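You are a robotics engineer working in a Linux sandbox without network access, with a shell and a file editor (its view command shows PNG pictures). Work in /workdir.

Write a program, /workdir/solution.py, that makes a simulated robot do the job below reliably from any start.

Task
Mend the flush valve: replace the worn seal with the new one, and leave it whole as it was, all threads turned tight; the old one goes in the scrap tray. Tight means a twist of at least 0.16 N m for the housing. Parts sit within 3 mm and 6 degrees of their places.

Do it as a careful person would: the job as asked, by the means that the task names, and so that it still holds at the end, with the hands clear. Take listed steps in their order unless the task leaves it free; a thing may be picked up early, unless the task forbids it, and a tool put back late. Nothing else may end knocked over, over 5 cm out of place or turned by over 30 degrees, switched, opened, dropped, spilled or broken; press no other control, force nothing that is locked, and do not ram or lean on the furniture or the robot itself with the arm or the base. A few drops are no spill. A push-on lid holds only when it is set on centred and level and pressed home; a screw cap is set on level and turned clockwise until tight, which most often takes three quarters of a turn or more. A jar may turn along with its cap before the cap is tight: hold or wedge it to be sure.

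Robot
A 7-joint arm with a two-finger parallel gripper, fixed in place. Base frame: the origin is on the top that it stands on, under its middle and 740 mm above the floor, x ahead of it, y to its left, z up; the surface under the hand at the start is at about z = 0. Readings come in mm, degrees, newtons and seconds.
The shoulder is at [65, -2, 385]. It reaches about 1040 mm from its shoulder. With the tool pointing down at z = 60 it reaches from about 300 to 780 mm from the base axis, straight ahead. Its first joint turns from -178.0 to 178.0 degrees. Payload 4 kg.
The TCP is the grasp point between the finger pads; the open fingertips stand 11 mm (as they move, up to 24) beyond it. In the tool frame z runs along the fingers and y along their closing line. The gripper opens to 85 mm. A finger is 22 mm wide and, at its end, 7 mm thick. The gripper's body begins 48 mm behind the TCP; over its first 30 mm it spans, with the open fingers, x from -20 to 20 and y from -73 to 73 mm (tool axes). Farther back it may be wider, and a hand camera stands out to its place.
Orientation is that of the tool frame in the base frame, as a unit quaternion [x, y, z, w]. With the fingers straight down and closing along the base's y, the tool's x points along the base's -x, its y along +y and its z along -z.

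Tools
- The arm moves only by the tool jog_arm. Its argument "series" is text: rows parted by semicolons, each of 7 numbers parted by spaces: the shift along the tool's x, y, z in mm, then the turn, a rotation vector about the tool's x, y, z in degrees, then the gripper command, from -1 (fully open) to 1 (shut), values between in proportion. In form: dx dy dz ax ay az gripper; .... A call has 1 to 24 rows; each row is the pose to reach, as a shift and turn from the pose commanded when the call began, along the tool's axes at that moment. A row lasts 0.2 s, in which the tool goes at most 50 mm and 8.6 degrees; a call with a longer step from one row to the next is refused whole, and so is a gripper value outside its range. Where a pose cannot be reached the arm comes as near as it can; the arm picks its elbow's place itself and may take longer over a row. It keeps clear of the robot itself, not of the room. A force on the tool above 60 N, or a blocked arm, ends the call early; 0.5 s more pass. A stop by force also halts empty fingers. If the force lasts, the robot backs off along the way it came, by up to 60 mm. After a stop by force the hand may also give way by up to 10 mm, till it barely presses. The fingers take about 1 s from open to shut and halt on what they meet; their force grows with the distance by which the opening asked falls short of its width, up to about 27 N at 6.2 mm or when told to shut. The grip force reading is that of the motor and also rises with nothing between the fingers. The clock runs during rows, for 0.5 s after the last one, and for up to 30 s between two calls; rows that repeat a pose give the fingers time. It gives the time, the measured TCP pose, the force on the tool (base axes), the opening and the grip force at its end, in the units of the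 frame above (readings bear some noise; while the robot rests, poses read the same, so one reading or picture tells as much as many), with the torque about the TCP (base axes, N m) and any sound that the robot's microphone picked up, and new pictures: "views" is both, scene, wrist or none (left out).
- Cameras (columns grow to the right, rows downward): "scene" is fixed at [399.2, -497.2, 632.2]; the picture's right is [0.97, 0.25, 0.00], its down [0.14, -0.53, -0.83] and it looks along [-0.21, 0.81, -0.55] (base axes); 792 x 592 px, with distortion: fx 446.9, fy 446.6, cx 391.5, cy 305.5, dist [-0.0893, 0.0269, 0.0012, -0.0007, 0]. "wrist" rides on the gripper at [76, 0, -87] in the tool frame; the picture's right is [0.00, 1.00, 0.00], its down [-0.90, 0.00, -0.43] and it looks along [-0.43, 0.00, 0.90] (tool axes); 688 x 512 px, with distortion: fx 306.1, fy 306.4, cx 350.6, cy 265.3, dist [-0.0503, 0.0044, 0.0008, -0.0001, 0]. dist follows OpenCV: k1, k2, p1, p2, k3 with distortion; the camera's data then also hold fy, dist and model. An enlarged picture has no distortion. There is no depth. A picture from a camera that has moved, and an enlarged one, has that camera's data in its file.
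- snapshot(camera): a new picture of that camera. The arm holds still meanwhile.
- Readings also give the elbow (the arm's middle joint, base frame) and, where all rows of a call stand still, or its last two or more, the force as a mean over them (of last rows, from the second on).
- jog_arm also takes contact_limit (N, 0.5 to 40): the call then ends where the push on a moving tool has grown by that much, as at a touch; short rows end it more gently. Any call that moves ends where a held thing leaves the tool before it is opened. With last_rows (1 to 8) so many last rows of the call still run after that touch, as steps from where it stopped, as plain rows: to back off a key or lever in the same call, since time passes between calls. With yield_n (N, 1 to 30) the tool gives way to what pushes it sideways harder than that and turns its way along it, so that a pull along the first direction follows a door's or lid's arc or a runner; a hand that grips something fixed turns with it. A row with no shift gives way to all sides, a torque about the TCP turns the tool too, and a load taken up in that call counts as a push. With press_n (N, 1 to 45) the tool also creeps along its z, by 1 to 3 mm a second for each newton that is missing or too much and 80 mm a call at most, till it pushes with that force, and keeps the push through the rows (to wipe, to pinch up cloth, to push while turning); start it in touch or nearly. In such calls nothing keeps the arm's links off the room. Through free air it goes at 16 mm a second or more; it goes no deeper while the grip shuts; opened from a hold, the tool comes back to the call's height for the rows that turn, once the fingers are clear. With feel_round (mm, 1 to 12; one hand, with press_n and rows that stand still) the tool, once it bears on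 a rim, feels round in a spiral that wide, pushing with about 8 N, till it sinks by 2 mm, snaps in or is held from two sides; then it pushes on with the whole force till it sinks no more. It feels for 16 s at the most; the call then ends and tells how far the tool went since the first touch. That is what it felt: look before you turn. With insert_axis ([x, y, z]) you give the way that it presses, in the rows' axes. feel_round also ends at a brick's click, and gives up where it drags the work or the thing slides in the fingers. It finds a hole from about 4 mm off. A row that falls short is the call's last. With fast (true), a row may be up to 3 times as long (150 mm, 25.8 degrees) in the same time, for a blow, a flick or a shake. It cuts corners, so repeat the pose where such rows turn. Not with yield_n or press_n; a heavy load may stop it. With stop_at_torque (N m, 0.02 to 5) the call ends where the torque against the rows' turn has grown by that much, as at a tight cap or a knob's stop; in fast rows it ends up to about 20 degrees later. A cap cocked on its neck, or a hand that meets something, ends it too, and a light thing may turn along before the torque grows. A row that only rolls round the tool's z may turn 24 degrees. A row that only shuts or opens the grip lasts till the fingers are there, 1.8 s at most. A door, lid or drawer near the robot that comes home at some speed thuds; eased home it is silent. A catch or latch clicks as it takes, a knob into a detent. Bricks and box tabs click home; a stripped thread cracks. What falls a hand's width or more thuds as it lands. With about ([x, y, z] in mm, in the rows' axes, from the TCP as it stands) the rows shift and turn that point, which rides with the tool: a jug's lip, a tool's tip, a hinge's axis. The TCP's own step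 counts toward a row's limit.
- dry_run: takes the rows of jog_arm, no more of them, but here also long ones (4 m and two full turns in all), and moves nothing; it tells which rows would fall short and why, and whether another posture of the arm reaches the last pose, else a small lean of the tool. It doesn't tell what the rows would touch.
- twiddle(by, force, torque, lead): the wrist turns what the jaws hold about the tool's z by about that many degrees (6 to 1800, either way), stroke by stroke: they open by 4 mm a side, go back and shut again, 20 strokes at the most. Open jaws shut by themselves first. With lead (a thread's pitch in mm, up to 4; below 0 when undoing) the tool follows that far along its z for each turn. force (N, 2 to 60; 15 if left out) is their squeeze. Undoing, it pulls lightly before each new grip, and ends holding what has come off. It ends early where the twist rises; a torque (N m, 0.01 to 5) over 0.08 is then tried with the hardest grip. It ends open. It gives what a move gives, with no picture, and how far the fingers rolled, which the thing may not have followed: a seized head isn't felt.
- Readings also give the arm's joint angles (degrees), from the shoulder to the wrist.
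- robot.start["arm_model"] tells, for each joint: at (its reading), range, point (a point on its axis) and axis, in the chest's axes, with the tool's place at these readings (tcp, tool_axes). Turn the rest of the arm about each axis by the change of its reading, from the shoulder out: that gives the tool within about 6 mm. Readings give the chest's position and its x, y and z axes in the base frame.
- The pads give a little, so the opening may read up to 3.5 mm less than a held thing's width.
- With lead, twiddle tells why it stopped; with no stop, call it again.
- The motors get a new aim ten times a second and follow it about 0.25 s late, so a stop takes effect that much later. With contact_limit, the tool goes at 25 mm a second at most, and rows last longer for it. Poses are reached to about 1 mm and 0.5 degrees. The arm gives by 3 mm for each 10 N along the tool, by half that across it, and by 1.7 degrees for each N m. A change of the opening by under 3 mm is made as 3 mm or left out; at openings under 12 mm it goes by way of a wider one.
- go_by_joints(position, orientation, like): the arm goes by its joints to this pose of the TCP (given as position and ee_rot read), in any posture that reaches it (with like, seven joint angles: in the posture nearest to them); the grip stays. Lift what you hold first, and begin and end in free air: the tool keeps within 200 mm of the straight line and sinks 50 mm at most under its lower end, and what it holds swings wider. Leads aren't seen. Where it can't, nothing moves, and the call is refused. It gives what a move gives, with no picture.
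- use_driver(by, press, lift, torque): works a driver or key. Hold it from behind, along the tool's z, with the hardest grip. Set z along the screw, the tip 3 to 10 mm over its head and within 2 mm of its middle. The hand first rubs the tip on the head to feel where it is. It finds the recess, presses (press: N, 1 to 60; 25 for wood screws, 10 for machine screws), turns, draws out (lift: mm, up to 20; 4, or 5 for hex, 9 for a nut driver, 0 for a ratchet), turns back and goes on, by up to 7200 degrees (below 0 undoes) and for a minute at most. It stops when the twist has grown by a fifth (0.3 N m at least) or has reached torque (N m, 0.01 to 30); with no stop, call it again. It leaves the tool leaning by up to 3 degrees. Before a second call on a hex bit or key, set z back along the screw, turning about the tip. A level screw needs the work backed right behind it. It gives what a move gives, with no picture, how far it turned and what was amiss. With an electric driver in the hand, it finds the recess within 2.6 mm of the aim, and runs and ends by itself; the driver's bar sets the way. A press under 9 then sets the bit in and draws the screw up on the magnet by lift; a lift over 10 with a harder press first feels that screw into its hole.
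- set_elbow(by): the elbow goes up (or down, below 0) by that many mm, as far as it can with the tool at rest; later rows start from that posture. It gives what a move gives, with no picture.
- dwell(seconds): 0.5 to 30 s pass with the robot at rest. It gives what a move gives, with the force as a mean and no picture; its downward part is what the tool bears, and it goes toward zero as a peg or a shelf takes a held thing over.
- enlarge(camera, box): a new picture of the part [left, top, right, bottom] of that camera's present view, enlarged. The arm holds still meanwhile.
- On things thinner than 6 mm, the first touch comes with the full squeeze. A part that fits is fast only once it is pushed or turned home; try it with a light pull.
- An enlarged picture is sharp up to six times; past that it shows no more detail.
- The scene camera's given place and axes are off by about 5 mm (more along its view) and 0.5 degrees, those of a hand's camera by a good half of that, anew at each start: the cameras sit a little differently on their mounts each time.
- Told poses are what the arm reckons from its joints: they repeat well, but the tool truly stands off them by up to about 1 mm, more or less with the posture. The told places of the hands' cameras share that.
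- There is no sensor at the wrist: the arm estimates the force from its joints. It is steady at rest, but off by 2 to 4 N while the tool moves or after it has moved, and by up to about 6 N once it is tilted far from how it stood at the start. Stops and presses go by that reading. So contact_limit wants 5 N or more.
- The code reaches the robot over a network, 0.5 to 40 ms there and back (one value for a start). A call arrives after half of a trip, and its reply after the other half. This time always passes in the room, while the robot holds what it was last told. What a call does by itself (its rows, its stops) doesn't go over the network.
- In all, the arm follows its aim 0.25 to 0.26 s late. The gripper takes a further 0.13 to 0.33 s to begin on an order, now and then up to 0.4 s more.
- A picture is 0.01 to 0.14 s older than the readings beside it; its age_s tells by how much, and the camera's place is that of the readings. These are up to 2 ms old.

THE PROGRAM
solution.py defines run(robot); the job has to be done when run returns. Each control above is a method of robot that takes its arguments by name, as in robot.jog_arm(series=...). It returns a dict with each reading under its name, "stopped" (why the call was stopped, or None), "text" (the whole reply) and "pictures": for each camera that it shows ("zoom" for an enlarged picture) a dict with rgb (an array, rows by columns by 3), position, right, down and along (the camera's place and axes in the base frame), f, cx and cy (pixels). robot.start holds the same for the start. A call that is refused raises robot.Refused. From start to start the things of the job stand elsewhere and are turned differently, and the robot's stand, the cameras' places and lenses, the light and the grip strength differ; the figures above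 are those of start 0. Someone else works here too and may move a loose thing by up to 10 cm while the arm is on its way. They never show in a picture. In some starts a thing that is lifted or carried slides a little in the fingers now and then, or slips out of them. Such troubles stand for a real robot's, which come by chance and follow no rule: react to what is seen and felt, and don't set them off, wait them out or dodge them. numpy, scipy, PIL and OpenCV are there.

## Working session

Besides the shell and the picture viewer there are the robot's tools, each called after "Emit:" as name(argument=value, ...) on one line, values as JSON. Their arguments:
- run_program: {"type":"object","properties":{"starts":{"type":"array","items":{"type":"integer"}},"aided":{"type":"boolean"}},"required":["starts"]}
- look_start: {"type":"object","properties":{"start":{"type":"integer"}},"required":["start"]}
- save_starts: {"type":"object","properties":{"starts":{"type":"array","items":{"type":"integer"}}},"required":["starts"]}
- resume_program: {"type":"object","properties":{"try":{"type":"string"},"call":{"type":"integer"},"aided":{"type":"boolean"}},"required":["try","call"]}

Start 0 reads:
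time: 0.0
position: [213.7, 309.6, 402.6]
ee_rot: [0.0, 1.0, 0.0, 0.0]
contact_force: [0.0, 0.0, 0.0]
wrist_torque: [0.0, 0.0, 0.0]
grip_width: 85.3
grip_force: 0.0
joint angles: [62.7, 6.1, -0.8, 100.7, 0.1, 73.1, 116.4]
elbow: [85.0, 37.1, 802.8]
chest position: [0.0, -0.0, 384.8]
chest axes: [[1.0, -0.0002, 0.0], [0.0002, 1.0, 0.0], [0.0, 0.0, 1.0]]
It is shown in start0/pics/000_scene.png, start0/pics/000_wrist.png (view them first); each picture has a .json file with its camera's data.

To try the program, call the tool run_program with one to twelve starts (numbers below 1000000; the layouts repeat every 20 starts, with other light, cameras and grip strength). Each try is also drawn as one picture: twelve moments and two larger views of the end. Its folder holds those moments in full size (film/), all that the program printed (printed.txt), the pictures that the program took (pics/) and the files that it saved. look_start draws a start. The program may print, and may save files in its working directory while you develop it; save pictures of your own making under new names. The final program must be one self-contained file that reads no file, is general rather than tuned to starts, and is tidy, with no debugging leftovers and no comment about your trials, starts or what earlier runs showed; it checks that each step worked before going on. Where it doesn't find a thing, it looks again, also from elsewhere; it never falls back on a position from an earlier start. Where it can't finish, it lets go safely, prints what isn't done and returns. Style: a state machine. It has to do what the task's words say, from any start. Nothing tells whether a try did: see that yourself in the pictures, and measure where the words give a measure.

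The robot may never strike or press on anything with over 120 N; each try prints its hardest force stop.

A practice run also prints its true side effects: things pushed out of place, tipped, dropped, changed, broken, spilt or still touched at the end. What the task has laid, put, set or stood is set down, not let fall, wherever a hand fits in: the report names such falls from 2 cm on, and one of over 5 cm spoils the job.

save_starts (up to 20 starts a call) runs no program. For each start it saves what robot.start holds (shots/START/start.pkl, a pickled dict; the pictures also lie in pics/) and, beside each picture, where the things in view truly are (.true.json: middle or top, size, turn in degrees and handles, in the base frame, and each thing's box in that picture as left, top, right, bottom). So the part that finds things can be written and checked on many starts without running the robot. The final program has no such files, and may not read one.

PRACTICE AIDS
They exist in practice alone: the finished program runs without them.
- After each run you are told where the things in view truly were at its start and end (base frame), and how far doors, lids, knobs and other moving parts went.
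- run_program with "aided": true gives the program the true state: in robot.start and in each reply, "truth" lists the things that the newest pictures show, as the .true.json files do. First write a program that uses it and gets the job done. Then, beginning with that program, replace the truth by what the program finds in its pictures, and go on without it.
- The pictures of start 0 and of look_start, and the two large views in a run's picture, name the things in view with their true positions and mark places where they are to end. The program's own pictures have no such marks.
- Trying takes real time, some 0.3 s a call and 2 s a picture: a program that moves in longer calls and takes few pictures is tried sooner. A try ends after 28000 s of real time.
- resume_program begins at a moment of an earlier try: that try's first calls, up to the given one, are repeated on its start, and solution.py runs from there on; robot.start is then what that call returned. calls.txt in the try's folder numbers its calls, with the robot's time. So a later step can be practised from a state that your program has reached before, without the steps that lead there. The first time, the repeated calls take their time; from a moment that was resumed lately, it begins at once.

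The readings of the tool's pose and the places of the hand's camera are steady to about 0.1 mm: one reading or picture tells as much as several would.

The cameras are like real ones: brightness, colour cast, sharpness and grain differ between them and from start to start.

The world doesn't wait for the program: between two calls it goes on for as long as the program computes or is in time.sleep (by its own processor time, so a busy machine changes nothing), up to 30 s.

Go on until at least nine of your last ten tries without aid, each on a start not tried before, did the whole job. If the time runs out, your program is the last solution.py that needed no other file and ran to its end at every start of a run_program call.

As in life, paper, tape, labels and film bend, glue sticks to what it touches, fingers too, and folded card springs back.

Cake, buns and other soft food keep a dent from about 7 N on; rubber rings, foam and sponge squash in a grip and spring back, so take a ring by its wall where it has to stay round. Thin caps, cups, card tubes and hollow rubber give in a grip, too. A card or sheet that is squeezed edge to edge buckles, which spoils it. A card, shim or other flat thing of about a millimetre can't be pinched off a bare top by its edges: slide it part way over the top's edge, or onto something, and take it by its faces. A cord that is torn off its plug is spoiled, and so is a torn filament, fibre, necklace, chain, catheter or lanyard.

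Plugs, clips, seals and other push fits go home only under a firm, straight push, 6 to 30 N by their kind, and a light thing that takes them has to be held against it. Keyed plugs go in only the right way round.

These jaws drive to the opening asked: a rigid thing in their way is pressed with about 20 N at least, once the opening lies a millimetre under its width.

```bash
cd /workdir; ls -laR . | head -50; cat start0/pics/*.json; nproc; free -g; python3 -c "import cv2, scipy, numpy; print(cv2.__version__, scipy.__version__, numpy.__version__)"
```

```text
.:
total 16
drwxr-xr-x  4 agent agent 4096 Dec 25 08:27 .
drwxr-xr-x 22 root  root  4096 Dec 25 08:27 ..
drwxr-xr-x  2 agent agent 4096 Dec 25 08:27 pics
drwxr-xr-x  3 agent agent 4096 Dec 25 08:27 start0

./pics:
total 8
drwxr-xr-x 2 agent agent 4096 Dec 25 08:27 .
drwxr-xr-x 4 agent agent 4096 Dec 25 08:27 ..

./start0:
total 12
drwxr-xr-x 3 agent agent 4096 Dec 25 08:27 .
drwxr-xr-x 4 agent agent 4096 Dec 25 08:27 ..
drwxr-xr-x 2 agent agent 4096 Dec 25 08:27 pics

./start0/pics:
total 1132
drwxr-xr-x 2 agent agent   4096 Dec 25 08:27 .
drwxr-xr-x 3 agent agent   4096 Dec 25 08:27 ..
-rw-r--r-- 1 agent agent    272 Jan  1  1970 000_scene.json
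-rw-r--r-- 1 agent agent 630665 Jan  1  1970 000_scene.png
-rw-r--r-- 1 agent agent    271 Jan  1  1970 000_wrist.json
-rw-r--r-- 1 agent agent 510244 Jan  1  1970 000_wrist.png
{"position": [399.2, -497.2, 632.2], "right": [0.9678, 0.2519, 0.0], "down": [0.1391, -0.5343, -0.8338], "along": [-0.21, 0.8069, -0.5521], "f": 446.9, "cx": 391.5, "cy": 305.5, "fy": 446.6, "dist": [-0.0893, 0.0269, 0.0012, -0.0007, 0], "model": "radial", "age_s": 0.077}{"position": [137.7, 310.1, 488.2], "right": [0.0015, 1.0, 0.0013], "down": [0.9025, -0.0019, 0.4309], "along": [0.4309, 0.0005, -0.9025], "f": 306.1, "cx": 350.6, "cy": 265.3, "fy": 306.4, "dist": [-0.0503, 0.0044, 0.0008, -0.0001, 0], "model": "radial", "age_s": 0.041}2
               total        used        free      shared  buff/cache   available
Mem:               3           0           3           0           0           3
Swap:              0           0           0
4.12.0 1.16.1 2.3.5
```

View /workdir/start0/pics/000_scene.png

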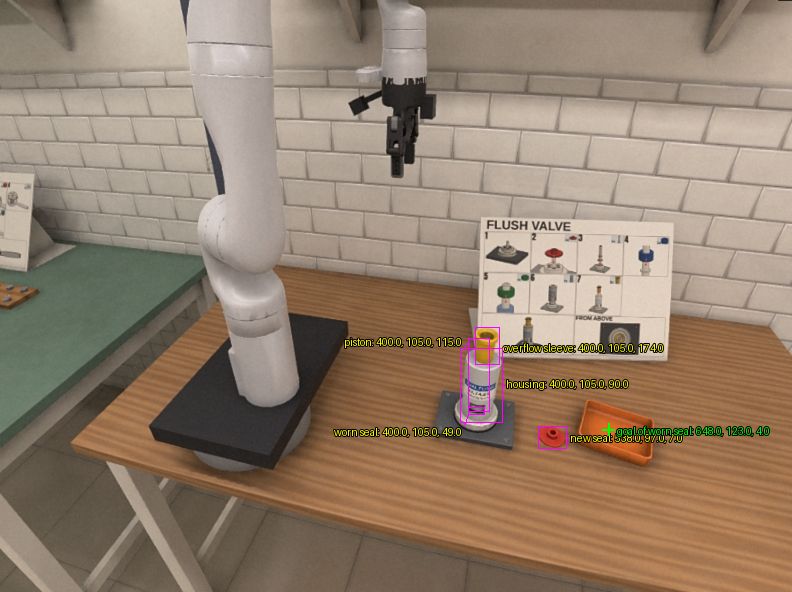

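View /workdir/start0/pics/000_wrist.png

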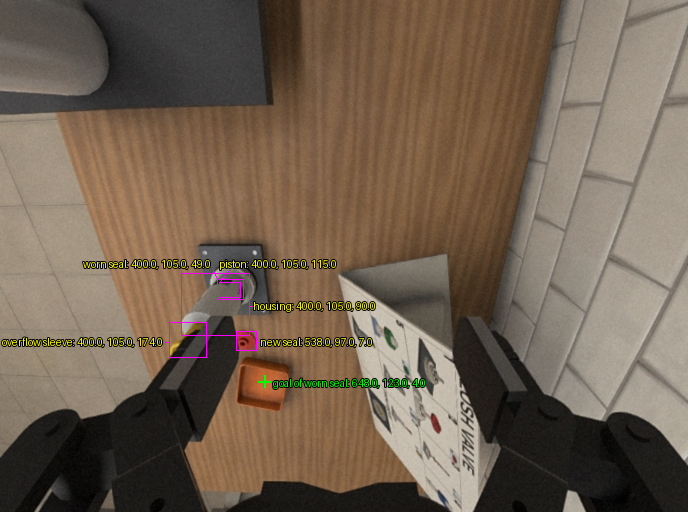

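Emit:
save_starts(starts=[0,1,2,3,4,5,6,7,8,9,10,11,12,13,14,15,16,17,18,19])

```text
shots/0: start.pkl, pics/000_scene.true.json, pics/000_wrist.true.json
shots/1: start.pkl, pics/000_scene.true.json, pics/000_wrist.true.json
shots/2: start.pkl, pics/000_scene.true.json, pics/000_wrist.true.json
shots/3: start.pkl, pics/000_scene.true.json, pics/000_wrist.true.json
shots/4: start.pkl, pics/000_scene.true.json, pics/000_wrist.true.json
shots/5: start.pkl, pics/000_scene.true.json, pics/000_wrist.true.json
shots/6: start.pkl, pics/000_scene.true.json, pics/000_wrist.true.json
shots/7: start.pkl, pics/000_scene.true.json, pics/000_wrist.true.json
shots/8: start.pkl, pics/000_scene.true.json, pics/000_wrist.true.json
shots/9: start.pkl, pics/000_scene.true.json, pics/000_wrist.true.json
shots/10: start.pkl, pics/000_scene.true.json, pics/000_wrist.true.json
shots/11: start.pkl, pics/000_scene.true.json, pics/000_wrist.true.json
shots/12: start.pkl, pics/000_scene.true.json, pics/000_wrist.true.json
shots/13: start.pkl, pics/000_scene.true.json, pics/000_wrist.true.json
shots/14: start.pkl, pics/000_scene.true.json, pics/000_wrist.true.json
shots/15: start.pkl, pics/000_scene.true.json, pics/000_wrist.true.json
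shots/16: start.pkl, pics/000_scene.true.json, pics/000_wrist.true.json
shots/17: start.pkl, pics/000_scene.true.json, pics/000_wrist.true.json
shots/18: start.pkl, pics/000_scene.true.json, pics/000_wrist.true.json
shots/19: start.pkl, pics/000_scene.true.json, pics/000_wrist.true.json
```

```bash
cd /workdir; ls -R shots/0; cat shots/0/pics/000_scene.true.json; echo; cat shots/1/pics/000_scene.true.json; echo; python3 -c "
import pickle
d=pickle.load(open('shots/0/start.pkl','rb'))
for k,v in d.items():
    if k=='pictures':
        for c,p in v.items():
            print(c,{a:(b if a!='rgb' else b.shape) for a,b in p.items()})
    else: print(k,':',v)
"
```

```text
shots/0:
pics
start.pkl

shots/0/pics:
000_scene.json
000_scene.png
000_scene.true.json
000_wrist.json
000_wrist.png
000_wrist.true.json
{"time_s": 0.0, "things": [{"name": "new seal", "centre": [538.0, 97.0, 7.0], "size": [47.0, 47.0, 13.0], "yaw": -89.0, "tilt": 0, "foot_top_z": [0.0, 13.0], "box": [538, 426, 566, 448]}, {"name": "piston", "centre": [400.0, 105.0, 115.0], "size": [42.0, 42.0, 138.0], "yaw": 0.0, "tilt": 0, "foot_top_z": [46.0, 184.0], "box": [468, 338, 489, 411]}, {"name": "overflow sleeve", "centre": [400.0, 105.0, 174.0], "size": [38.0, 38.0, 50.0], "yaw": 0.0, "tilt": 0, "foot_top_z": [149.0, 199.0], "box": [475, 327, 499, 364]}, {"name": "housing", "centre": [400.0, 105.0, 90.0], "size": [58.0, 58.0, 119.0], "yaw": 0.0, "tilt": 0, "foot_top_z": [30.0, 149.0], "box": [460, 348, 502, 422]}, {"name": "worn seal", "centre": [400.0, 105.0, 49.0], "size": [47.0, 47.0, 13.0], "yaw": 0.0, "tilt": 0, "foot_top_z": [42.0, 55.0], "box": [468, 407, 484, 414]}, {"name": "scrap", "top": [648.0, 123.0, 4.0], "size": [114.0, 94.0], "yaw": 166.0}]}
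{"time_s": 0.0, "things": [{"name": "new seal", "centre": [538.0, 28.0, 7.0], "size": [47.0, 47.0, 13.0], "yaw": -84.0, "tilt": 0, "foot_top_z": [0.0, 13.0], "box": [506, 307, 527, 323]}, {"name": "piston", "centre": [400.0, 105.0, 115.0], "size": [42.0, 42.0, 138.0], "yaw": 0.0, "tilt": 0, "foot_top_z": [46.0, 184.0], "box": [454, 267, 467, 275]}, {"name": "overflow sleeve", "centre": [400.0, 105.0, 174.0], "size": [38.0, 38.0, 50.0], "yaw": 0.0, "tilt": 0, "foot_top_z": [149.0, 199.0], "box": [458, 207, 478, 236]}, {"name": "housing", "centre": [400.0, 105.0, 90.0], "size": [58.0, 58.0, 119.0], "yaw": 0.0, "tilt": 0, "foot_top_z": [30.0, 149.0], "box": [447, 226, 479, 283]}, {"name": "worn seal", "centre": [400.0, 105.0, 49.0], "size": [47.0, 47.0, 13.0], "yaw": 0.0, "tilt": 0, "foot_top_z": [42.0, 55.0]}, {"name": "scrap", "top": [731.0, 80.0, 4.0], "size": [114.0, 94.0], "yaw": 31.0}]}
stopped : None
text : time: 0.0
position: [213.7, 309.6, 402.6]
ee_rot: [0.0, 1.0, 0.0, 0.0]
contact_force: [0.0, 0.0, 0.0]
wrist_torque: [0.0, 0.0, 0.0]
grip_width: 85.3
grip_force: 0.0
joint angles: [62.7, 6.1, -0.8, 100.7, 0.1, 73.1, 116.4]
elbow: [85.0, 37.1, 802.8]
chest position: [0.0, -0.0, 384.8]
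chest axes: [[1.0, -0.0002, 0.0], [0.0002, 1.0, 0.0], [0.0, 0.0, 1.0]]
time : 0.0
position : [213.7, 309.6, 402.6]
ee_rot : [0.0, 1.0, 0.0, 0.0]
contact_force : [0.0, 0.0, 0.0]
wrist_torque : [0.0, 0.0, 0.0]
grip_width : 85.3
grip_force : 0.0
joint angles : [62.7, 6.1, -0.8, 100.7, 0.1, 73.1, 116.4]
elbow : [85.0, 37.1, 802.8]
chest position : [0.0, -0.0, 384.8]
chest axes : [[1.0, -0.0002, 0.0], [0.0002, 1.0, 0.0], [0.0, 0.0, 1.0]]
scene {'position': array([ 399.2, -497.2,  632.2]), 'right': array([0.9678, 0.2519, 0.    ]), 'down': array([ 0.1391, -0.5343, -0.8338]), 'along': array([-0.21  ,  0.8069, -0.5521]), 'f': 446.9, 'cx': 391.5, 'cy': 305.5, 'fy': 446.6, 'dist': array([-0.0893,  0.0269,  0.0012, -0.0007,  0.    ]), 'model': 'radial', 'age_s': 0.077, 'rgb': (592, 792, 3)}
wrist {'position': array([137.7, 310.1, 488.2]), 'right': array([0.0015, 1.    , 0.0013]), 'down': array([ 0.9025, -0.0019,  0.4309]), 'along': array([ 4.309e-01,  5.000e-04, -9.025e-01]), 'f': 306.1, 'cx': 350.6, 'cy': 265.3, 'fy': 306.4, 'dist': array([-0.0503,  0.0044,  0.0008, -0.0001,  0.    ]), 'model': 'radial', 'age_s': 0.041, 'rgb': (512, 688, 3)}
arm_model : {'at': [62.71, 6.13, -0.81, 100.73, 0.1, 73.12, 116.42], 'range': [[-175.0, 175.0], [-126.0, 126.0], [-175.0, 175.0], [2.0, 145.0], [-175.0, 175.0], [-117.0, 117.0], [-175.0, 175.0]], 'point': [[60.0, 0.0, -128.3], [64.8, -2.5, 0.0], [80.7, 14.6, 209.2], [85.3, 37.4, 418.4], [168.5, 218.8, 357.9], [213.5, 309.7, 327.2], [213.4, 309.8, 159.7]], 'axis': [[0.0, 0.0, 1.0], [-0.8887, 0.4585, 0.0], [-0.049, -0.0949, -0.9943], [-0.8951, 0.4459, 0.0015], [-0.4264, -0.8568, 0.2901], [-0.8953, 0.4455, -0.0002], [-0.0003, -0.0002, 1.0]], 'slides': [False, False, False, False, False, False, False], 'tcp': [213.5, 309.8, 17.7], 'tool_axes': [[-1.0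, 0.0006, -0.0003], [0.0006, 1.0, 0.0002], [0.0003, 0.0002, -1.0]]}
```

```bash
cd /workdir; python3 -c "
import pickle,json,numpy as np
from PIL import Image
for s in range(20):
    d=pickle.load(open(f'shots/{s}/start.pkl','rb'))
    t=json.load(open(f'shots/{s}/pics/000_scene.true.json'))['things']
    t2=json.load(open(f'shots/{s}/pics/000_wrist.true.json'))['things']
    T={x['name']:x for x in t2}; T.update({x['name']:x for x in t})
    print(s,'tcp',d['position'],d['ee_rot'],'chest',d['chest position'],'cam',d['scene']['position'],d['scene']['f'],d['scene']['rgb'].shape,d['wrist']['rgb'].shape, d['wrist']['f'], d['wrist']['position']-d['position'])
    for n,x in T.items(): print('     ',n,x.get('centre',x.get('top')),x['size'],x['yaw'],x.get('foot_top_z'))
ims=[Image.open(f'shots/{s}/pics/000_scene.png') for s in range(20)]
for k in range(0,20,4):
    W=Image.new('RGB',(792*2,592*2))
    for i in range(4): W.paste(ims[k+i].resize((792,592)),((i%2)*792,(i//2)*592))
    W.save(f'pics/scenes_{k}.png')
"
```

```text
Traceback (most recent call last):
  File "<string>", line 9, in <module>
    print(s,'tcp',d['position'],d['ee_rot'],'chest',d['chest position'],'cam',d['scene']['position'],d['scene']['f'],d['scene']['rgb'].shape,d['wrist']['rgb'].shape, d['wrist']['f'], d['wrist']['position']-d['position'])
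                                                                              ~^^^^^^^^^
KeyError: 'scene'
```

```bash
cd /workdir; python3 -c "
import pickle,json,numpy as np
from PIL import Image
for s in range(20):
    d=pickle.load(open(f'shots/{s}/start.pkl','rb'))
    t=json.load(open(f'shots/{s}/pics/000_scene.true.json'))['things']
    t2=json.load(open(f'shots/{s}/pics/000_wrist.true.json'))['things']
    T={x['name']:x for x in t2}; T.update({x['name']:x for x in t})
    p=d['pictures']
    print(s,'tcp',d['position'],d['ee_rot'],'chest',d['chest position'],'cam',p['scene']['position'],p['scene']['f'],p['scene']['rgb'].shape,p['wrist']['rgb'].shape, p['wrist']['f'], p['wrist']['position']-d['position'])
    for n,x in T.items(): print('     ',n,x.get('centre',x.get('top')),x['size'],x['yaw'],x.get('foot_top_z'))
ims=[Image.open(f'shots/{s}/pics/000_scene.png') for s in range(20)]
for k in range(0,20,4):
    W=Image.new('RGB',(792*2,592*2))
    for i in range(4): W.paste(ims[k+i].resize((792,592)),((i%2)*792,(i//2)*592))
    W.save(f'pics/scenes_{k}.png')
"
```

```text
0 tcp [213.7, 309.6, 402.6] [0.0, 1.0, 0.0, 0.0] chest [0.0, -0.0, 384.8] cam [ 399.2 -497.2  632.2] 446.9 (592, 792, 3) (512, 688, 3) 306.1 [-76.    0.5  85.6]
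      new seal [538.0, 97.0, 7.0] [47.0, 47.0, 13.0] -89.0 [0.0, 13.0]
      piston [400.0, 105.0, 115.0] [42.0, 42.0, 138.0] 0.0 [46.0, 184.0]
      overflow sleeve [400.0, 105.0, 174.0] [38.0, 38.0, 50.0] 0.0 [149.0, 199.0]
      housing [400.0, 105.0, 90.0] [58.0, 58.0, 119.0] 0.0 [30.0, 149.0]
      worn seal [400.0, 105.0, 49.0] [47.0, 47.0, 13.0] 0.0 [42.0, 55.0]
      scrap [648.0, 123.0, 4.0] [114.0, 94.0] 166.0 None
1 tcp [443.1, -314.0, 382.9] [0.0, 1.0, -0.001, 0.0] chest [0.1, 0.1, 384.9] cam [ 399.5 -647.5  631.7] 405.1 (592, 792, 3) (512, 688, 3) 306.1 [-76.4   0.   85.7]
      new seal [538.0, 28.0, 7.0] [47.0, 47.0, 13.0] -84.0 [0.0, 13.0]
      piston [400.0, 105.0, 115.0] [42.0, 42.0, 138.0] 0.0 [46.0, 184.0]
      overflow sleeve [400.0, 105.0, 174.0] [38.0, 38.0, 50.0] 0.0 [149.0, 199.0]
      housing [400.0, 105.0, 90.0] [58.0, 58.0, 119.0] 0.0 [30.0, 149.0]
      worn seal [400.0, 105.0, 49.0] [47.0, 47.0, 13.0] 0.0 [42.0, 55.0]
      scrap [731.0, 80.0, 4.0] [114.0, 94.0] 31.0 None
2 tcp [386.5, 280.3, 447.7] [0.0, 1.0, 0.0, 0.0] chest [0.2, 0.2, 384.9] cam [ 399.2 -646.8  633.1] 379.8 (592, 792, 3) (512, 688, 3) 306.1 [-76.2   0.5  86.1]
      new seal [485.0, 87.0, 7.0] [47.0, 47.0, 13.0] 132.0 [0.0, 13.0]
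      piston [350.0, 55.0, 115.0] [42.0, 42.0, 138.0] 0.0 [46.0, 184.0]
      overflow sleeve [350.0, 55.0, 174.0] [38.0, 38.0, 50.0] 0.0 [149.0, 199.0]
      housing [350.0, 55.0, 90.0] [58.0, 58.0, 119.0] 0.0 [30.0, 149.0]
      worn seal [350.0, 55.0, 49.0] [47.0, 47.0, 13.0] 0.0 [42.0, 55.0]
      scrap [627.0, 153.0, 4.0] [114.0, 94.0] -26.0 None
      leaflet [411.0, 368.0, 133.0] [420.0, 193.0, 265.0] -7.0 [0.0, 265.0]
3 tcp [448.4, 198.5, 411.8] [0.001, 1.0, 0.0, 0.0] chest [-0.1, -0.1, 384.7] cam [ 401.9 -647.7  632.3] 346.5 (592, 792, 3) (512, 688, 3) 306.1 [-76.2   0.2  85.5]
      new seal [733.0, 7.0, 7.0] [47.0, 47.0, 13.0] 179.0 [0.0, 13.0]
      piston [400.0, 55.0, 115.0] [42.0, 42.0, 138.0] 0.0 [46.0, 184.0]
      overflow sleeve [400.0, 55.0, 174.0] [38.0, 38.0, 50.0] 0.0 [149.0, 199.0]
      housing [400.0, 55.0, 90.0] [58.0, 58.0, 119.0] 0.0 [30.0, 149.0]
      worn seal [400.0, 55.0, 49.0] [47.0, 47.0, 13.0] 0.0 [42.0, 55.0]
      scrap [609.0, 136.0, 4.0] [114.0, 94.0] 174.0 None
      leaflet [454.0, 362.0, 133.0] [420.0, 193.0, 265.0] 9.0 [0.0, 265.0]
      scrap tray [609.0, 136.0, 13.0] [120.0, 100.0, 26.0] 174.0 [0.0, 26.0]
4 tcp [490.0, 133.8, 439.1] [0.0, 1.0, 0.0, 0.002] chest [-0.0, 0.1, 384.8] cam [ 400.6 -496.9  632.7] 343.9 (592, 792, 3) (512, 688, 3) 306.1 [-77.1   0.3  85.6]
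      new seal [520.0, -129.0, 7.0] [47.0, 47.0, 13.0] -93.0 [0.0, 13.0]
      piston [500.0, 5.0, 115.0] [42.0, 42.0, 138.0] 0.0 [46.0, 184.0]
      overflow sleeve [500.0, 5.0, 174.0] [38.0, 38.0, 50.0] 0.0 [149.0, 199.0]
      housing [500.0, 5.0, 90.0] [58.0, 58.0, 119.0] 0.0 [30.0, 149.0]
      worn seal [500.0, 5.0, 49.0] [47.0, 47.0, 13.0] 0.0 [42.0, 55.0]
      scrap [682.0, 25.0, 4.0] [114.0, 94.0] -60.0 None
      leaflet [529.0, 313.0, 133.0] [420.0, 193.0, 265.0] 6.0 [0.0, 265.0]
5 tcp [459.8, 18.5, 404.8] [0.001, 1.0, 0.001, 0.001] chest [-0.0, 0.1, 384.9] cam [ 401.8 -647.2  632.9] 462.3 (592, 792, 3) (512, 688, 3) 306.1 [-76.1  -0.3  85.9]
      new seal [642.0, -14.0, 7.0] [47.0, 47.0, 13.0] -25.0 [0.0, 13.0]
      piston [500.0, 55.0, 115.0] [42.0, 42.0, 138.0] 0.0 [46.0, 184.0]
      overflow sleeve [500.0, 55.0, 174.0] [38.0, 38.0, 50.0] 0.0 [149.0, 199.0]
      housing [500.0, 55.0, 90.0] [58.0, 58.0, 119.0] 0.0 [30.0, 149.0]
      worn seal [500.0, 55.0, 49.0] [47.0, 47.0, 13.0] 0.0 [42.0, 55.0]
      scrap [839.0, 87.0, 4.0] [114.0, 94.0] 19.0 None
6 tcp [322.9, 327.1, 370.0] [0.0, 1.0, 0.0, 0.0] chest [-0.1, 0.0, 384.6] cam [ 401.2 -497.2  632.4] 460.7 (592, 792, 3) (512, 688, 3) 306.1 [-77.3  -0.2  85.5]
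      new seal [675.0, -53.0, 7.0] [47.0, 47.0, 13.0] 51.0 [0.0, 13.0]
      piston [550.0, 105.0, 115.0] [42.0, 42.0, 138.0] 0.0 [46.0, 184.0]
      overflow sleeve [550.0, 105.0, 174.0] [38.0, 38.0, 50.0] 0.0 [149.0, 199.0]
      housing [550.0, 105.0, 90.0] [58.0, 58.0, 119.0] 0.0 [30.0, 149.0]
      worn seal [550.0, 105.0, 49.0] [47.0, 47.0, 13.0] 0.0 [42.0, 55.0]
      scrap [805.0, 7.0, 4.0] [114.0, 94.0] 167.0 None
7 tcp [479.6, 255.3, 414.8] [0.0, 1.0, 0.0, 0.0] chest [0.2, 0.0, 384.9] cam [ 401.8 -647.4  632.6] 414.3 (592, 792, 3) (512, 688, 3) 306.1 [-76.2  -0.5  86.1]
      new seal [504.0, -89.0, 7.0] [47.0, 47.0, 13.0] -174.0 [0.0, 13.0]
      piston [400.0, 5.0, 115.0] [42.0, 42.0, 138.0] 0.0 [46.0, 184.0]
      overflow sleeve [400.0, 5.0, 174.0] [38.0, 38.0, 50.0] 0.0 [149.0, 199.0]
      housing [400.0, 5.0, 90.0] [58.0, 58.0, 119.0] 0.0 [30.0, 149.0]
      worn seal [400.0, 5.0, 49.0] [47.0, 47.0, 13.0] 0.0 [42.0, 55.0]
      scrap [624.0, -91.0, 4.0] [114.0, 94.0] -47.0 None
      leaflet [643.0, 252.0, 133.0] [420.0, 193.0, 265.0] -1.0 [0.0, 265.0]
8 tcp [362.6, 282.1, 426.9] [0.001, 1.0, 0.0, 0.0] chest [0.1, -0.0, 384.8] cam [ 398.4 -647.4  632.3] 358.7 (592, 792, 3) (512, 688, 3) 306.1 [-76.3   0.3  85.9]
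      new seal [697.0, 65.0, 7.0] [47.0, 47.0, 13.0] 107.0 [0.0, 13.0]
      piston [500.0, 105.0, 115.0] [42.0, 42.0, 138.0] 0.0 [46.0, 184.0]
      overflow sleeve [500.0, 105.0, 174.0] [38.0, 38.0, 50.0] 0.0 [149.0, 199.0]
      housing [500.0, 105.0, 90.0] [58.0, 58.0, 119.0] 0.0 [30.0, 149.0]
      worn seal [500.0, 105.0, 49.0] [47.0, 47.0, 13.0] 0.0 [42.0, 55.0]
      scrap [623.0, -44.0, 4.0] [114.0, 94.0] -168.0 None
      leaflet [513.0, 339.0, 133.0] [420.0, 193.0, 265.0] 15.0 [0.0, 265.0]
9 tcp [460.7, 288.4, 368.9] [0.0, 1.0, 0.001, 0.0] chest [-0.0, 0.1, 384.9] cam [ 399.8 -647.   632.3] 458.5 (592, 792, 3) (512, 688, 3) 306.1 [-75.9  -0.3  85.8]
      new seal [606.0, 16.0, 7.0] [47.0, 47.0, 13.0] -132.0 [0.0, 13.0]
      piston [500.0, 105.0, 115.0] [42.0, 42.0, 138.0] 0.0 [46.0, 184.0]
      overflow sleeve [500.0, 105.0, 174.0] [38.0, 38.0, 50.0] 0.0 [149.0, 199.0]
      housing [500.0, 105.0, 90.0] [58.0, 58.0, 119.0] 0.0 [30.0, 149.0]
      worn seal [500.0, 105.0, 49.0] [47.0, 47.0, 13.0] 0.0 [42.0, 55.0]
      scrap [785.0, 15.0, 4.0] [114.0, 94.0] 129.0 None
      leaflet [688.0, 359.0, 133.0] [420.0, 193.0, 265.0] -6.0 [0.0, 265.0]
10 tcp [206.3, 369.0, 340.2] [0.0, 1.0, 0.0, -0.001] chest [0.0, -0.0, 384.8] cam [ 399.2 -647.4  631.9] 337.7 (592, 792, 3) (512, 688, 3) 306.1 [-75.9  -0.1  85.9]
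      new seal [401.0, 475.0, 7.0] [47.0, 47.0, 13.0] -26.0 [0.0, 13.0]
      piston [244.0, 393.0, 115.0] [42.0, 42.0, 138.0] 45.0 [46.0, 184.0]
      overflow sleeve [244.0, 393.0, 174.0] [38.0, 38.0, 50.0] 45.0 [149.0, 199.0]
      housing [244.0, 393.0, 90.0] [58.0, 58.0, 119.0] 45.0 [30.0, 149.0]
      scrap [421.0, 611.0, 4.0] [114.0, 94.0] 144.0 None
      leaflet [95.0, 640.0, 133.0] [420.0, 193.0, 265.0] 31.0 [0.0, 265.0]
11 tcp [448.9, 99.1, 365.6] [-0.002, 1.0, 0.0, 0.0] chest [-0.1, 0.2, 384.8] cam [  51.1 -647.3  632.2] 355.6 (592, 792, 3) (512, 688, 3) 306.1 [-76.   -0.1  85.9]
      new seal [375.0, 318.0, 7.0] [47.0, 47.0, 13.0] 105.0 [0.0, 13.0]
      piston [244.0, 393.0, 115.0] [42.0, 42.0, 138.0] 45.0 [46.0, 184.0]
      overflow sleeve [244.0, 393.0, 174.0] [38.0, 38.0, 50.0] 45.0 [149.0, 199.0]
      housing [244.0, 393.0, 90.0] [58.0, 58.0, 119.0] 45.0 [30.0, 149.0]
      worn seal [244.0, 393.0, 49.0] [47.0, 47.0, 13.0] 45.0 [42.0, 55.0]
      scrap [570.0, 517.0, 4.0] [114.0, 94.0] 41.0 None
12 tcp [459.4, 22.3, 414.3] [0.0, 1.0, 0.0, 0.0] chest [0.1, 0.2, 385.0] cam [ 222.2 -648.2  792.1] 349.7 (592, 792, 3) (512, 688, 3) 306.1 [-76.7   0.   86. ]
      new seal [715.0, -52.0, 7.0] [47.0, 47.0, 13.0] -129.0 [0.0, 13.0]
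      piston [550.0, 55.0, 115.0] [42.0, 42.0, 138.0] 0.0 [46.0, 184.0]
      overflow sleeve [550.0, 55.0, 174.0] [38.0, 38.0, 50.0] 0.0 [149.0, 199.0]
      housing [550.0, 55.0, 90.0] [58.0, 58.0, 119.0] 0.0 [30.0, 149.0]
      worn seal [550.0, 55.0, 49.0] [47.0, 47.0, 13.0] 0.0 [42.0, 55.0]
      scrap [865.0, 57.0, 4.0] [114.0, 94.0] -22.0 None
13 tcp [438.8, -137.7, 423.5] [0.0, 1.0, 0.0, 0.0] chest [0.0, 0.0, 385.0] cam [ 222.1 -497.8  632.4] 389.2 (592, 792, 3) (512, 688, 3) 306.1 [-76.2  -0.5  85.8]
      new seal [439.0, -30.0, 7.0] [47.0, 47.0, 13.0] -53.0 [0.0, 13.0]
      piston [450.0, 105.0, 115.0] [42.0, 42.0, 138.0] 0.0 [46.0, 184.0]
      overflow sleeve [450.0, 105.0, 174.0] [38.0, 38.0, 50.0] 0.0 [149.0, 199.0]
      housing [450.0, 105.0, 90.0] [58.0, 58.0, 119.0] 0.0 [30.0, 149.0]
      worn seal [450.0, 105.0, 49.0] [47.0, 47.0, 13.0] 0.0 [42.0, 55.0]
      scrap [670.0, 80.0, 4.0] [114.0, 94.0] -95.0 None
14 tcp [389.9, 243.7, 443.7] [0.001, 1.0, 0.0, 0.0] chest [-0.1, 0.2, 384.8] cam [ 400.1 -646.9  632.4] 443.9 (592, 792, 3) (512, 688, 3) 306.1 [-76.6   0.7  85.8]
      new seal [720.0, 92.0, 7.0] [47.0, 47.0, 13.0] 126.0 [0.0, 13.0]
      piston [500.0, 105.0, 115.0] [42.0, 42.0, 138.0] 0.0 [46.0, 184.0]
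      overflow sleeve [500.0, 105.0, 174.0] [38.0, 38.0, 50.0] 0.0 [149.0, 199.0]
      housing [500.0, 105.0, 90.0] [58.0, 58.0, 119.0] 0.0 [30.0, 149.0]
      worn seal [500.0, 105.0, 49.0] [47.0, 47.0, 13.0] 0.0 [42.0, 55.0]
      scrap [847.0, 34.0, 4.0] [114.0, 94.0] 61.0 None
      leaflet [603.0, 386.0, 133.0] [420.0, 193.0, 265.0] -2.0 [0.0, 265.0]
15 tcp [489.3, 149.7, 373.6] [0.0, 1.0, 0.0, 0.001] chest [0.0, -0.0, 384.6] cam [ 399.4 -647.1  632.2] 355.8 (592, 792, 3) (512, 688, 3) 306.1 [-76.9   0.   85.5]
      new seal [722.0, 16.0, 7.0] [47.0, 47.0, 13.0] -63.0 [0.0, 13.0]
      piston [550.0, 5.0, 115.0] [42.0, 42.0, 138.0] 0.0 [46.0, 184.0]
      overflow sleeve [550.0, 5.0, 174.0] [38.0, 38.0, 50.0] 0.0 [149.0, 199.0]
      housing [550.0, 5.0, 90.0] [58.0, 58.0, 119.0] 0.0 [30.0, 149.0]
      worn seal [550.0, 5.0, 49.0] [47.0, 47.0, 13.0] 0.0 [42.0, 55.0]
      scrap [761.0, -117.0, 4.0] [114.0, 94.0] -30.0 None
      leaflet [691.0, 300.0, 133.0] [420.0, 193.0, 265.0] -3.0 [0.0, 265.0]
16 tcp [398.5, 229.5, 428.1] [0.0, 1.0, 0.0, 0.0] chest [0.1, -0.2, 384.8] cam [ 400.2 -497.3  631.9] 348.5 (592, 792, 3) (512, 688, 3) 306.1 [-75.9   0.5  84.4]
      new seal [550.0, -94.0, 7.0] [47.0, 47.0, 13.0] -35.0 [0.0, 13.0]
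      piston [500.0, 55.0, 115.0] [42.0, 42.0, 138.0] 0.0 [46.0, 184.0]
      overflow sleeve [500.0, 55.0, 174.0] [38.0, 38.0, 50.0] 0.0 [149.0, 199.0]
      housing [500.0, 55.0, 90.0] [58.0, 58.0, 119.0] 0.0 [30.0, 149.0]
      worn seal [500.0, 55.0, 49.0] [47.0, 47.0, 13.0] 0.0 [42.0, 55.0]
      scrap [709.0, -43.0, 4.0] [114.0, 94.0] 27.0 None
      leaflet [600.0, 261.0, 133.0] [420.0, 193.0, 265.0] -4.0 [0.0, 265.0]
17 tcp [420.8, 157.8, 412.3] [0.0, 1.0, 0.0, 0.0] chest [-0.0, 0.1, 384.8] cam [  52.7 -497.9  793.1] 402.9 (592, 792, 3) (512, 688, 3) 306.1 [-76.1   0.6  85.6]
      new seal [374.0, 511.0, 7.0] [47.0, 47.0, 13.0] 133.0 [0.0, 13.0]
      piston [385.0, 322.0, 115.0] [42.0, 42.0, 138.0] 45.0 [46.0, 184.0]
      overflow sleeve [385.0, 322.0, 174.0] [38.0, 38.0, 50.0] 45.0 [149.0, 199.0]
      housing [385.0, 322.0, 90.0] [58.0, 58.0, 119.0] 45.0 [30.0, 149.0]
      worn seal [385.0, 322.0, 49.0] [47.0, 47.0, 13.0] 45.0 [42.0, 55.0]
      scrap [548.0, 487.0, 4.0] [114.0, 94.0] -163.0 None
18 tcp [489.2, 28.7, 393.0] [0.0, 1.0, 0.0, 0.0] chest [0.1, 0.1, 384.9] cam [ 399.7 -646.   632.7] 453.2 (592, 792, 3) (512, 688, 3) 306.1 [-75.9   0.   85.9]
      new seal [452.0, -16.0, 7.0] [47.0, 47.0, 13.0] 164.0 [0.0, 13.0]
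      piston [500.0, 105.0, 115.0] [42.0, 42.0, 138.0] 0.0 [46.0, 184.0]
      overflow sleeve [500.0, 105.0, 174.0] [38.0, 38.0, 50.0] 0.0 [149.0, 199.0]
      housing [500.0, 105.0, 90.0] [58.0, 58.0, 119.0] 0.0 [30.0, 149.0]
      worn seal [500.0, 105.0, 49.0] [47.0, 47.0, 13.0] 0.0 [42.0, 55.0]
      scrap [665.0, 122.0, 4.0] [114.0, 94.0] -27.0 None
      scrap tray [665.0, 122.0, 13.0] [120.0, 100.0, 26.0] -27.0 [0.0, 26.0]
19 tcp [434.7, -325.9, 407.2] [0.0, 1.0, 0.0, 0.0] chest [-0.0, -0.3, 384.6] cam [ 220.9 -497.5  631.8] 461.0 (592, 792, 3) (512, 688, 3) 306.1 [-76.8   0.   86. ]
      new seal [591.0, -119.0, 7.0] [47.0, 47.0, 13.0] 40.0 [0.0, 13.0]
      piston [450.0, 5.0, 115.0] [42.0, 42.0, 138.0] 0.0 [46.0, 184.0]
      overflow sleeve [450.0, 5.0, 174.0] [38.0, 38.0, 50.0] 0.0 [149.0, 199.0]
      housing [450.0, 5.0, 90.0] [58.0, 58.0, 119.0] 0.0 [30.0, 149.0]
      worn seal [450.0, 5.0, 49.0] [47.0, 47.0, 13.0] 0.0 [42.0, 55.0]
      scrap [741.0, -149.0, 4.0] [114.0, 94.0] 2.0 None
```

View /workdir/pics/scenes_0.png

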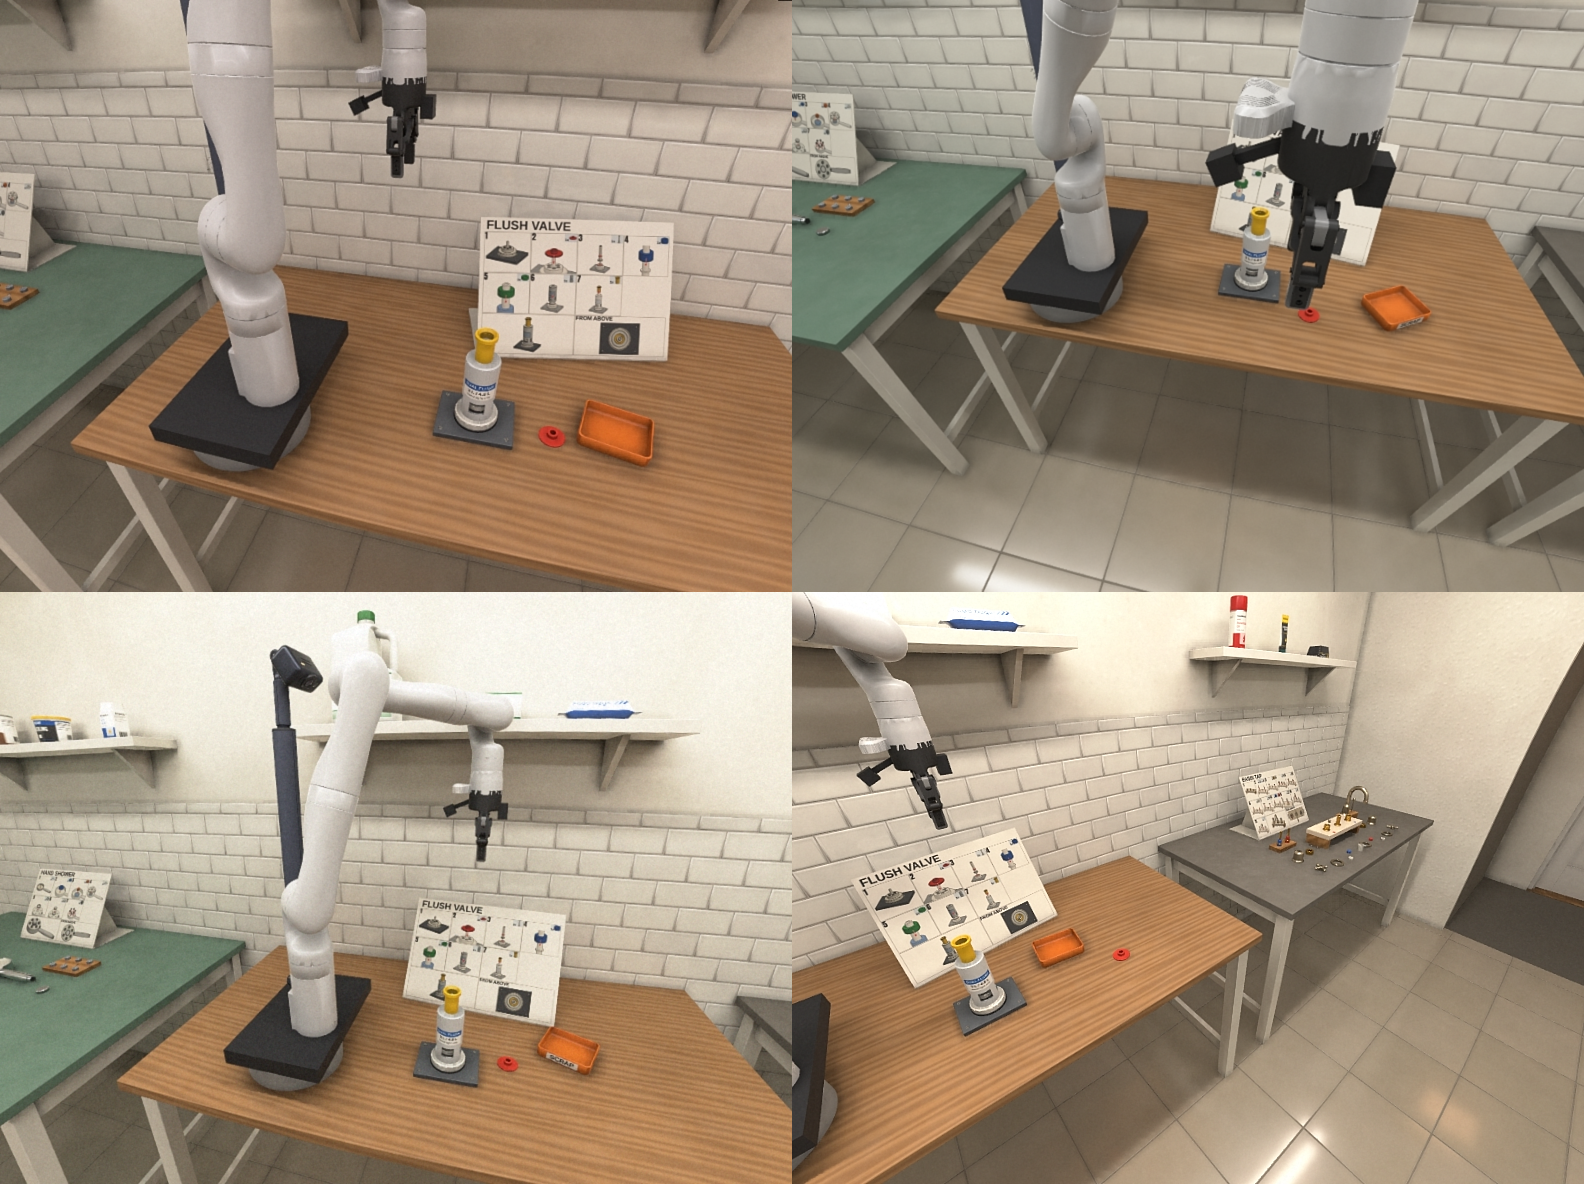

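View /workdir/pics/scenes_8.png

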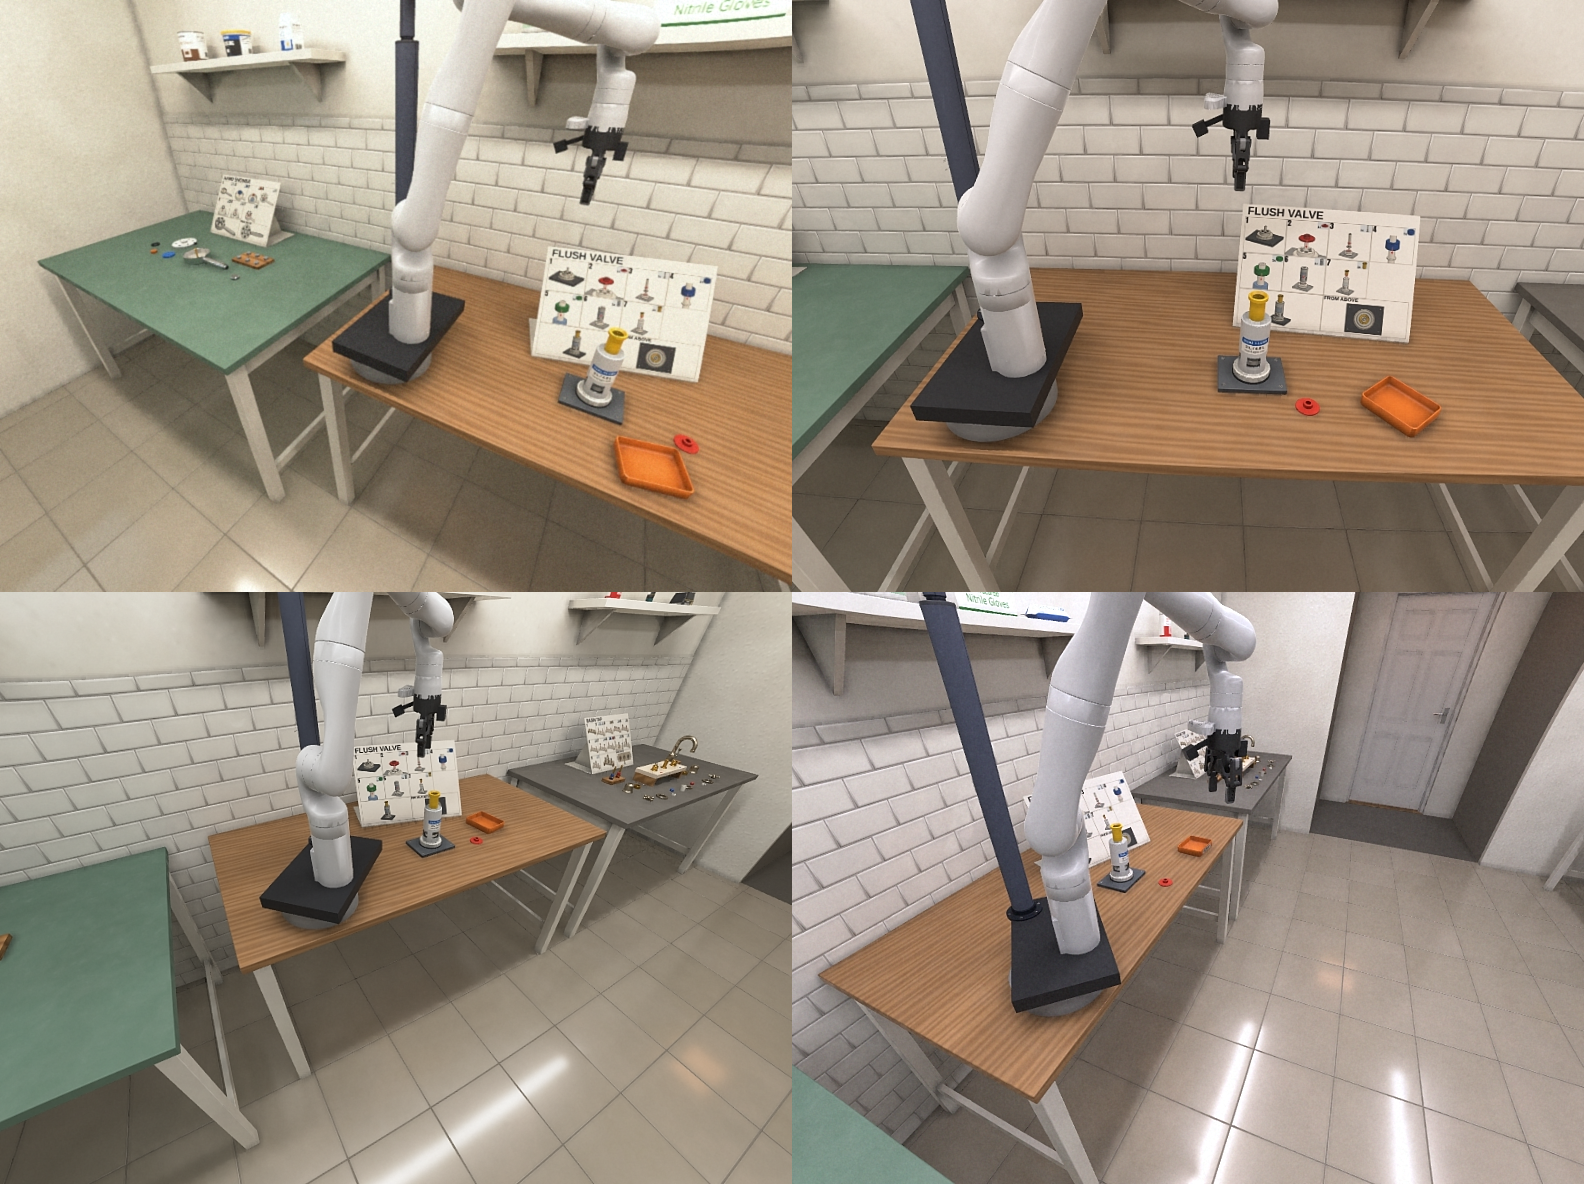

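```bash
cd /workdir; cat > solution.py <<'EOF'
import numpy as np
def run(robot):
    for box in ([470,210,680,365],[478,228,578,290],[572,228,676,290],[478,272,578,356],[572,272,676,360],[420,320,580,450]):
        r=robot.enlarge(camera="scene",box=box)
        print(r["text"], {k:(v if k!='rgb' else v.shape) for k,v in r["pictures"]["zoom"].items()})
EOF
```

```text
(no output)
```

Emit:
run_program(starts=[0])

```text
start 0: the program ran to its end; ended at 0 s after 6 calls; force stops 0; side effects: none; picture: runs/002_start0/film.png
truly, at the start (base frame, mm): new seal middle [538.0, 97.0, 7.0], turned -89.0 degrees; piston middle [400.0, 105.0, 115.0], turned 0.0 degrees; overflow sleeve middle [400.0, 105.0, 174.0], turned 0.0 degrees; housing middle [400.0, 105.0, 90.0], turned 0.0 degrees; worn seal middle [400.0, 105.0, 49.0], turned 0.0 degrees; scrap top [648.0, 123.0, 4.0], turned 166.0 degrees
truly, at the end (base frame, mm): new seal middle [538.0, 97.0, 7.0], turned -89.0 degrees; piston middle [400.0, 105.0, 115.0], turned 0.0 degrees; overflow sleeve middle [400.0, 105.0, 174.0], turned 0.0 degrees; housing middle [400.0, 105.0, 90.0], turned 0.0 degrees; worn seal middle [400.0, 105.0, 49.0], turned 0.0 degrees; scrap top [648.0, 123.0, 4.0], turned 166.0 degrees
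3.57 times; it has an f, cx and cy of its own {'position': array([ 399.2, -497.2,  632.2]), 'right': array([0.9678, 0.2519, 0.    ]), 'down': array([ 0.1391, -0.5343, -0.8338]), 'along': array([-0.21  ,  0.8069, -0.5521]), 'f': 1595.6, 'cx': -281.3, 'cy': 361.9, 'age_s': 0.071, 'rgb': (588, 792, 3)}
7.67 times; it has an f, cx and cy of its own {'position': array([ 399.2, -497.2,  632.2]), 'right': array([0.9678, 0.2519, 0.    ]), 'down': array([ 0.1391, -0.5343, -0.8338]), 'along': array([-0.21  ,  0.8069, -0.5521]), 'f': 3427.9, 'cx': -666.4, 'cy': 656.9, 'age_s': 0.111, 'rgb': (588, 792, 3)}
7.04 times; it has an f, cx and cy of its own {'position': array([ 399.2, -497.2,  632.2]), 'right': array([0.9678, 0.2519, 0.    ]), 'down': array([ 0.1391, -0.5343, -0.8338]), 'along': array([-0.21  ,  0.8069, -0.5521]), 'f': 3147.6, 'cx': -1290.9, 'cy': 634.1, 'age_s': 0.084, 'rgb': (588, 792, 3)}
6.88 times; it has an f, cx and cy of its own {'position': array([ 399.2, -497.2,  632.2]), 'right': array([0.9678, 0.2519, 0.    ]), 'down': array([ 0.1391, -0.5343, -0.8338]), 'along': array([-0.21  ,  0.8069, -0.5521]), 'f': 3074.4, 'cx': -555.2, 'cy': 234.8, 'age_s': 0.068, 'rgb': (588, 792, 3)}
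6.44 times; it has an f, cx and cy of its own {'position': array([ 399.2, -497.2,  632.2]), 'right': array([0.9678, 0.2519, 0.    ]), 'down': array([ 0.1391, -0.5343, -0.8338]), 'along': array([-0.21  ,  0.8069, -0.5521]), 'f': 2877.1, 'cx': -1143.9, 'cy': 225.0, 'age_s': 0.108, 'rgb': (588, 792, 3)}
4.40 times; it has an f, cx and cy of its own {'position': array([ 399.2, -497.2,  632.2]), 'right': array([0.9678, 0.2519, 0.    ]), 'down': array([ 0.1391, -0.5343, -0.8338]), 'along': array([-0.21  ,  0.8069, -0.5521]), 'f': 1967.9, 'cx': -92.2, 'cy': -64.0, 'age_s': 0.082, 'rgb': (588, 792, 3)}
```

```bash
cd /workdir; ls -R runs/002_start0; cat runs/002_start0/calls.txt; cat > mont.py <<'EOF'
import sys
from PIL import Image, ImageDraw
def mont(out, files, cols=2, scale=1.0):
    ims=[Image.open(f).convert('RGB') for f in files]
    w=int(max(i.width for i in ims)*scale); h=int(max(i.height for i in ims)*scale)
    rows=(len(ims)+cols-1)//cols
    W=Image.new('RGB',(w*cols,h*rows))
    for k,i in enumerate(ims):
        i=i.resize((int(i.width*scale),int(i.height*scale)),Image.LANCZOS)
        ImageDraw.Draw(i).text((3,3),'/'.join(files[k].split('/')[-3:]),fill=(0,255,0))
        W.paste(i,((k%cols)*w,(k//cols)*h))
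    W.save(out)
if __name__=='__main__':
    mont(sys.argv[1], sys.argv[4:], int(sys.argv[2]), float(sys.argv[3]))
EOF
python3 mont.py pics/m.png 2 1 $(ls runs/002_start0/pics/*zoom*.png)
```

```text
runs/002_start0:
calls.txt
film
film.png
pics
printed.txt
solution.py

runs/002_start0/film:
00_0s.png
01_0s.png
02_0s.png
03_0s.png
04_0s.png
05_0s.png
06_0s.png
07_0s.png
08_0s.png
09_0s.png
10_0s.png
11_0s.png

runs/002_start0/pics:
000_scene.json
000_scene.png
000_wrist.json
000_wrist.png
001_zoom.json
001_zoom.png
002_zoom.json
002_zoom.png
003_zoom.json
003_zoom.png
004_zoom.json
004_zoom.png
005_zoom.json
005_zoom.png
006_zoom.json
006_zoom.png
1 0.1 s enlarge
2 0.1 s enlarge
3 0.1 s enlarge
4 0.2 s enlarge
5 0.2 s enlarge
6 0.3 s enlarge
```

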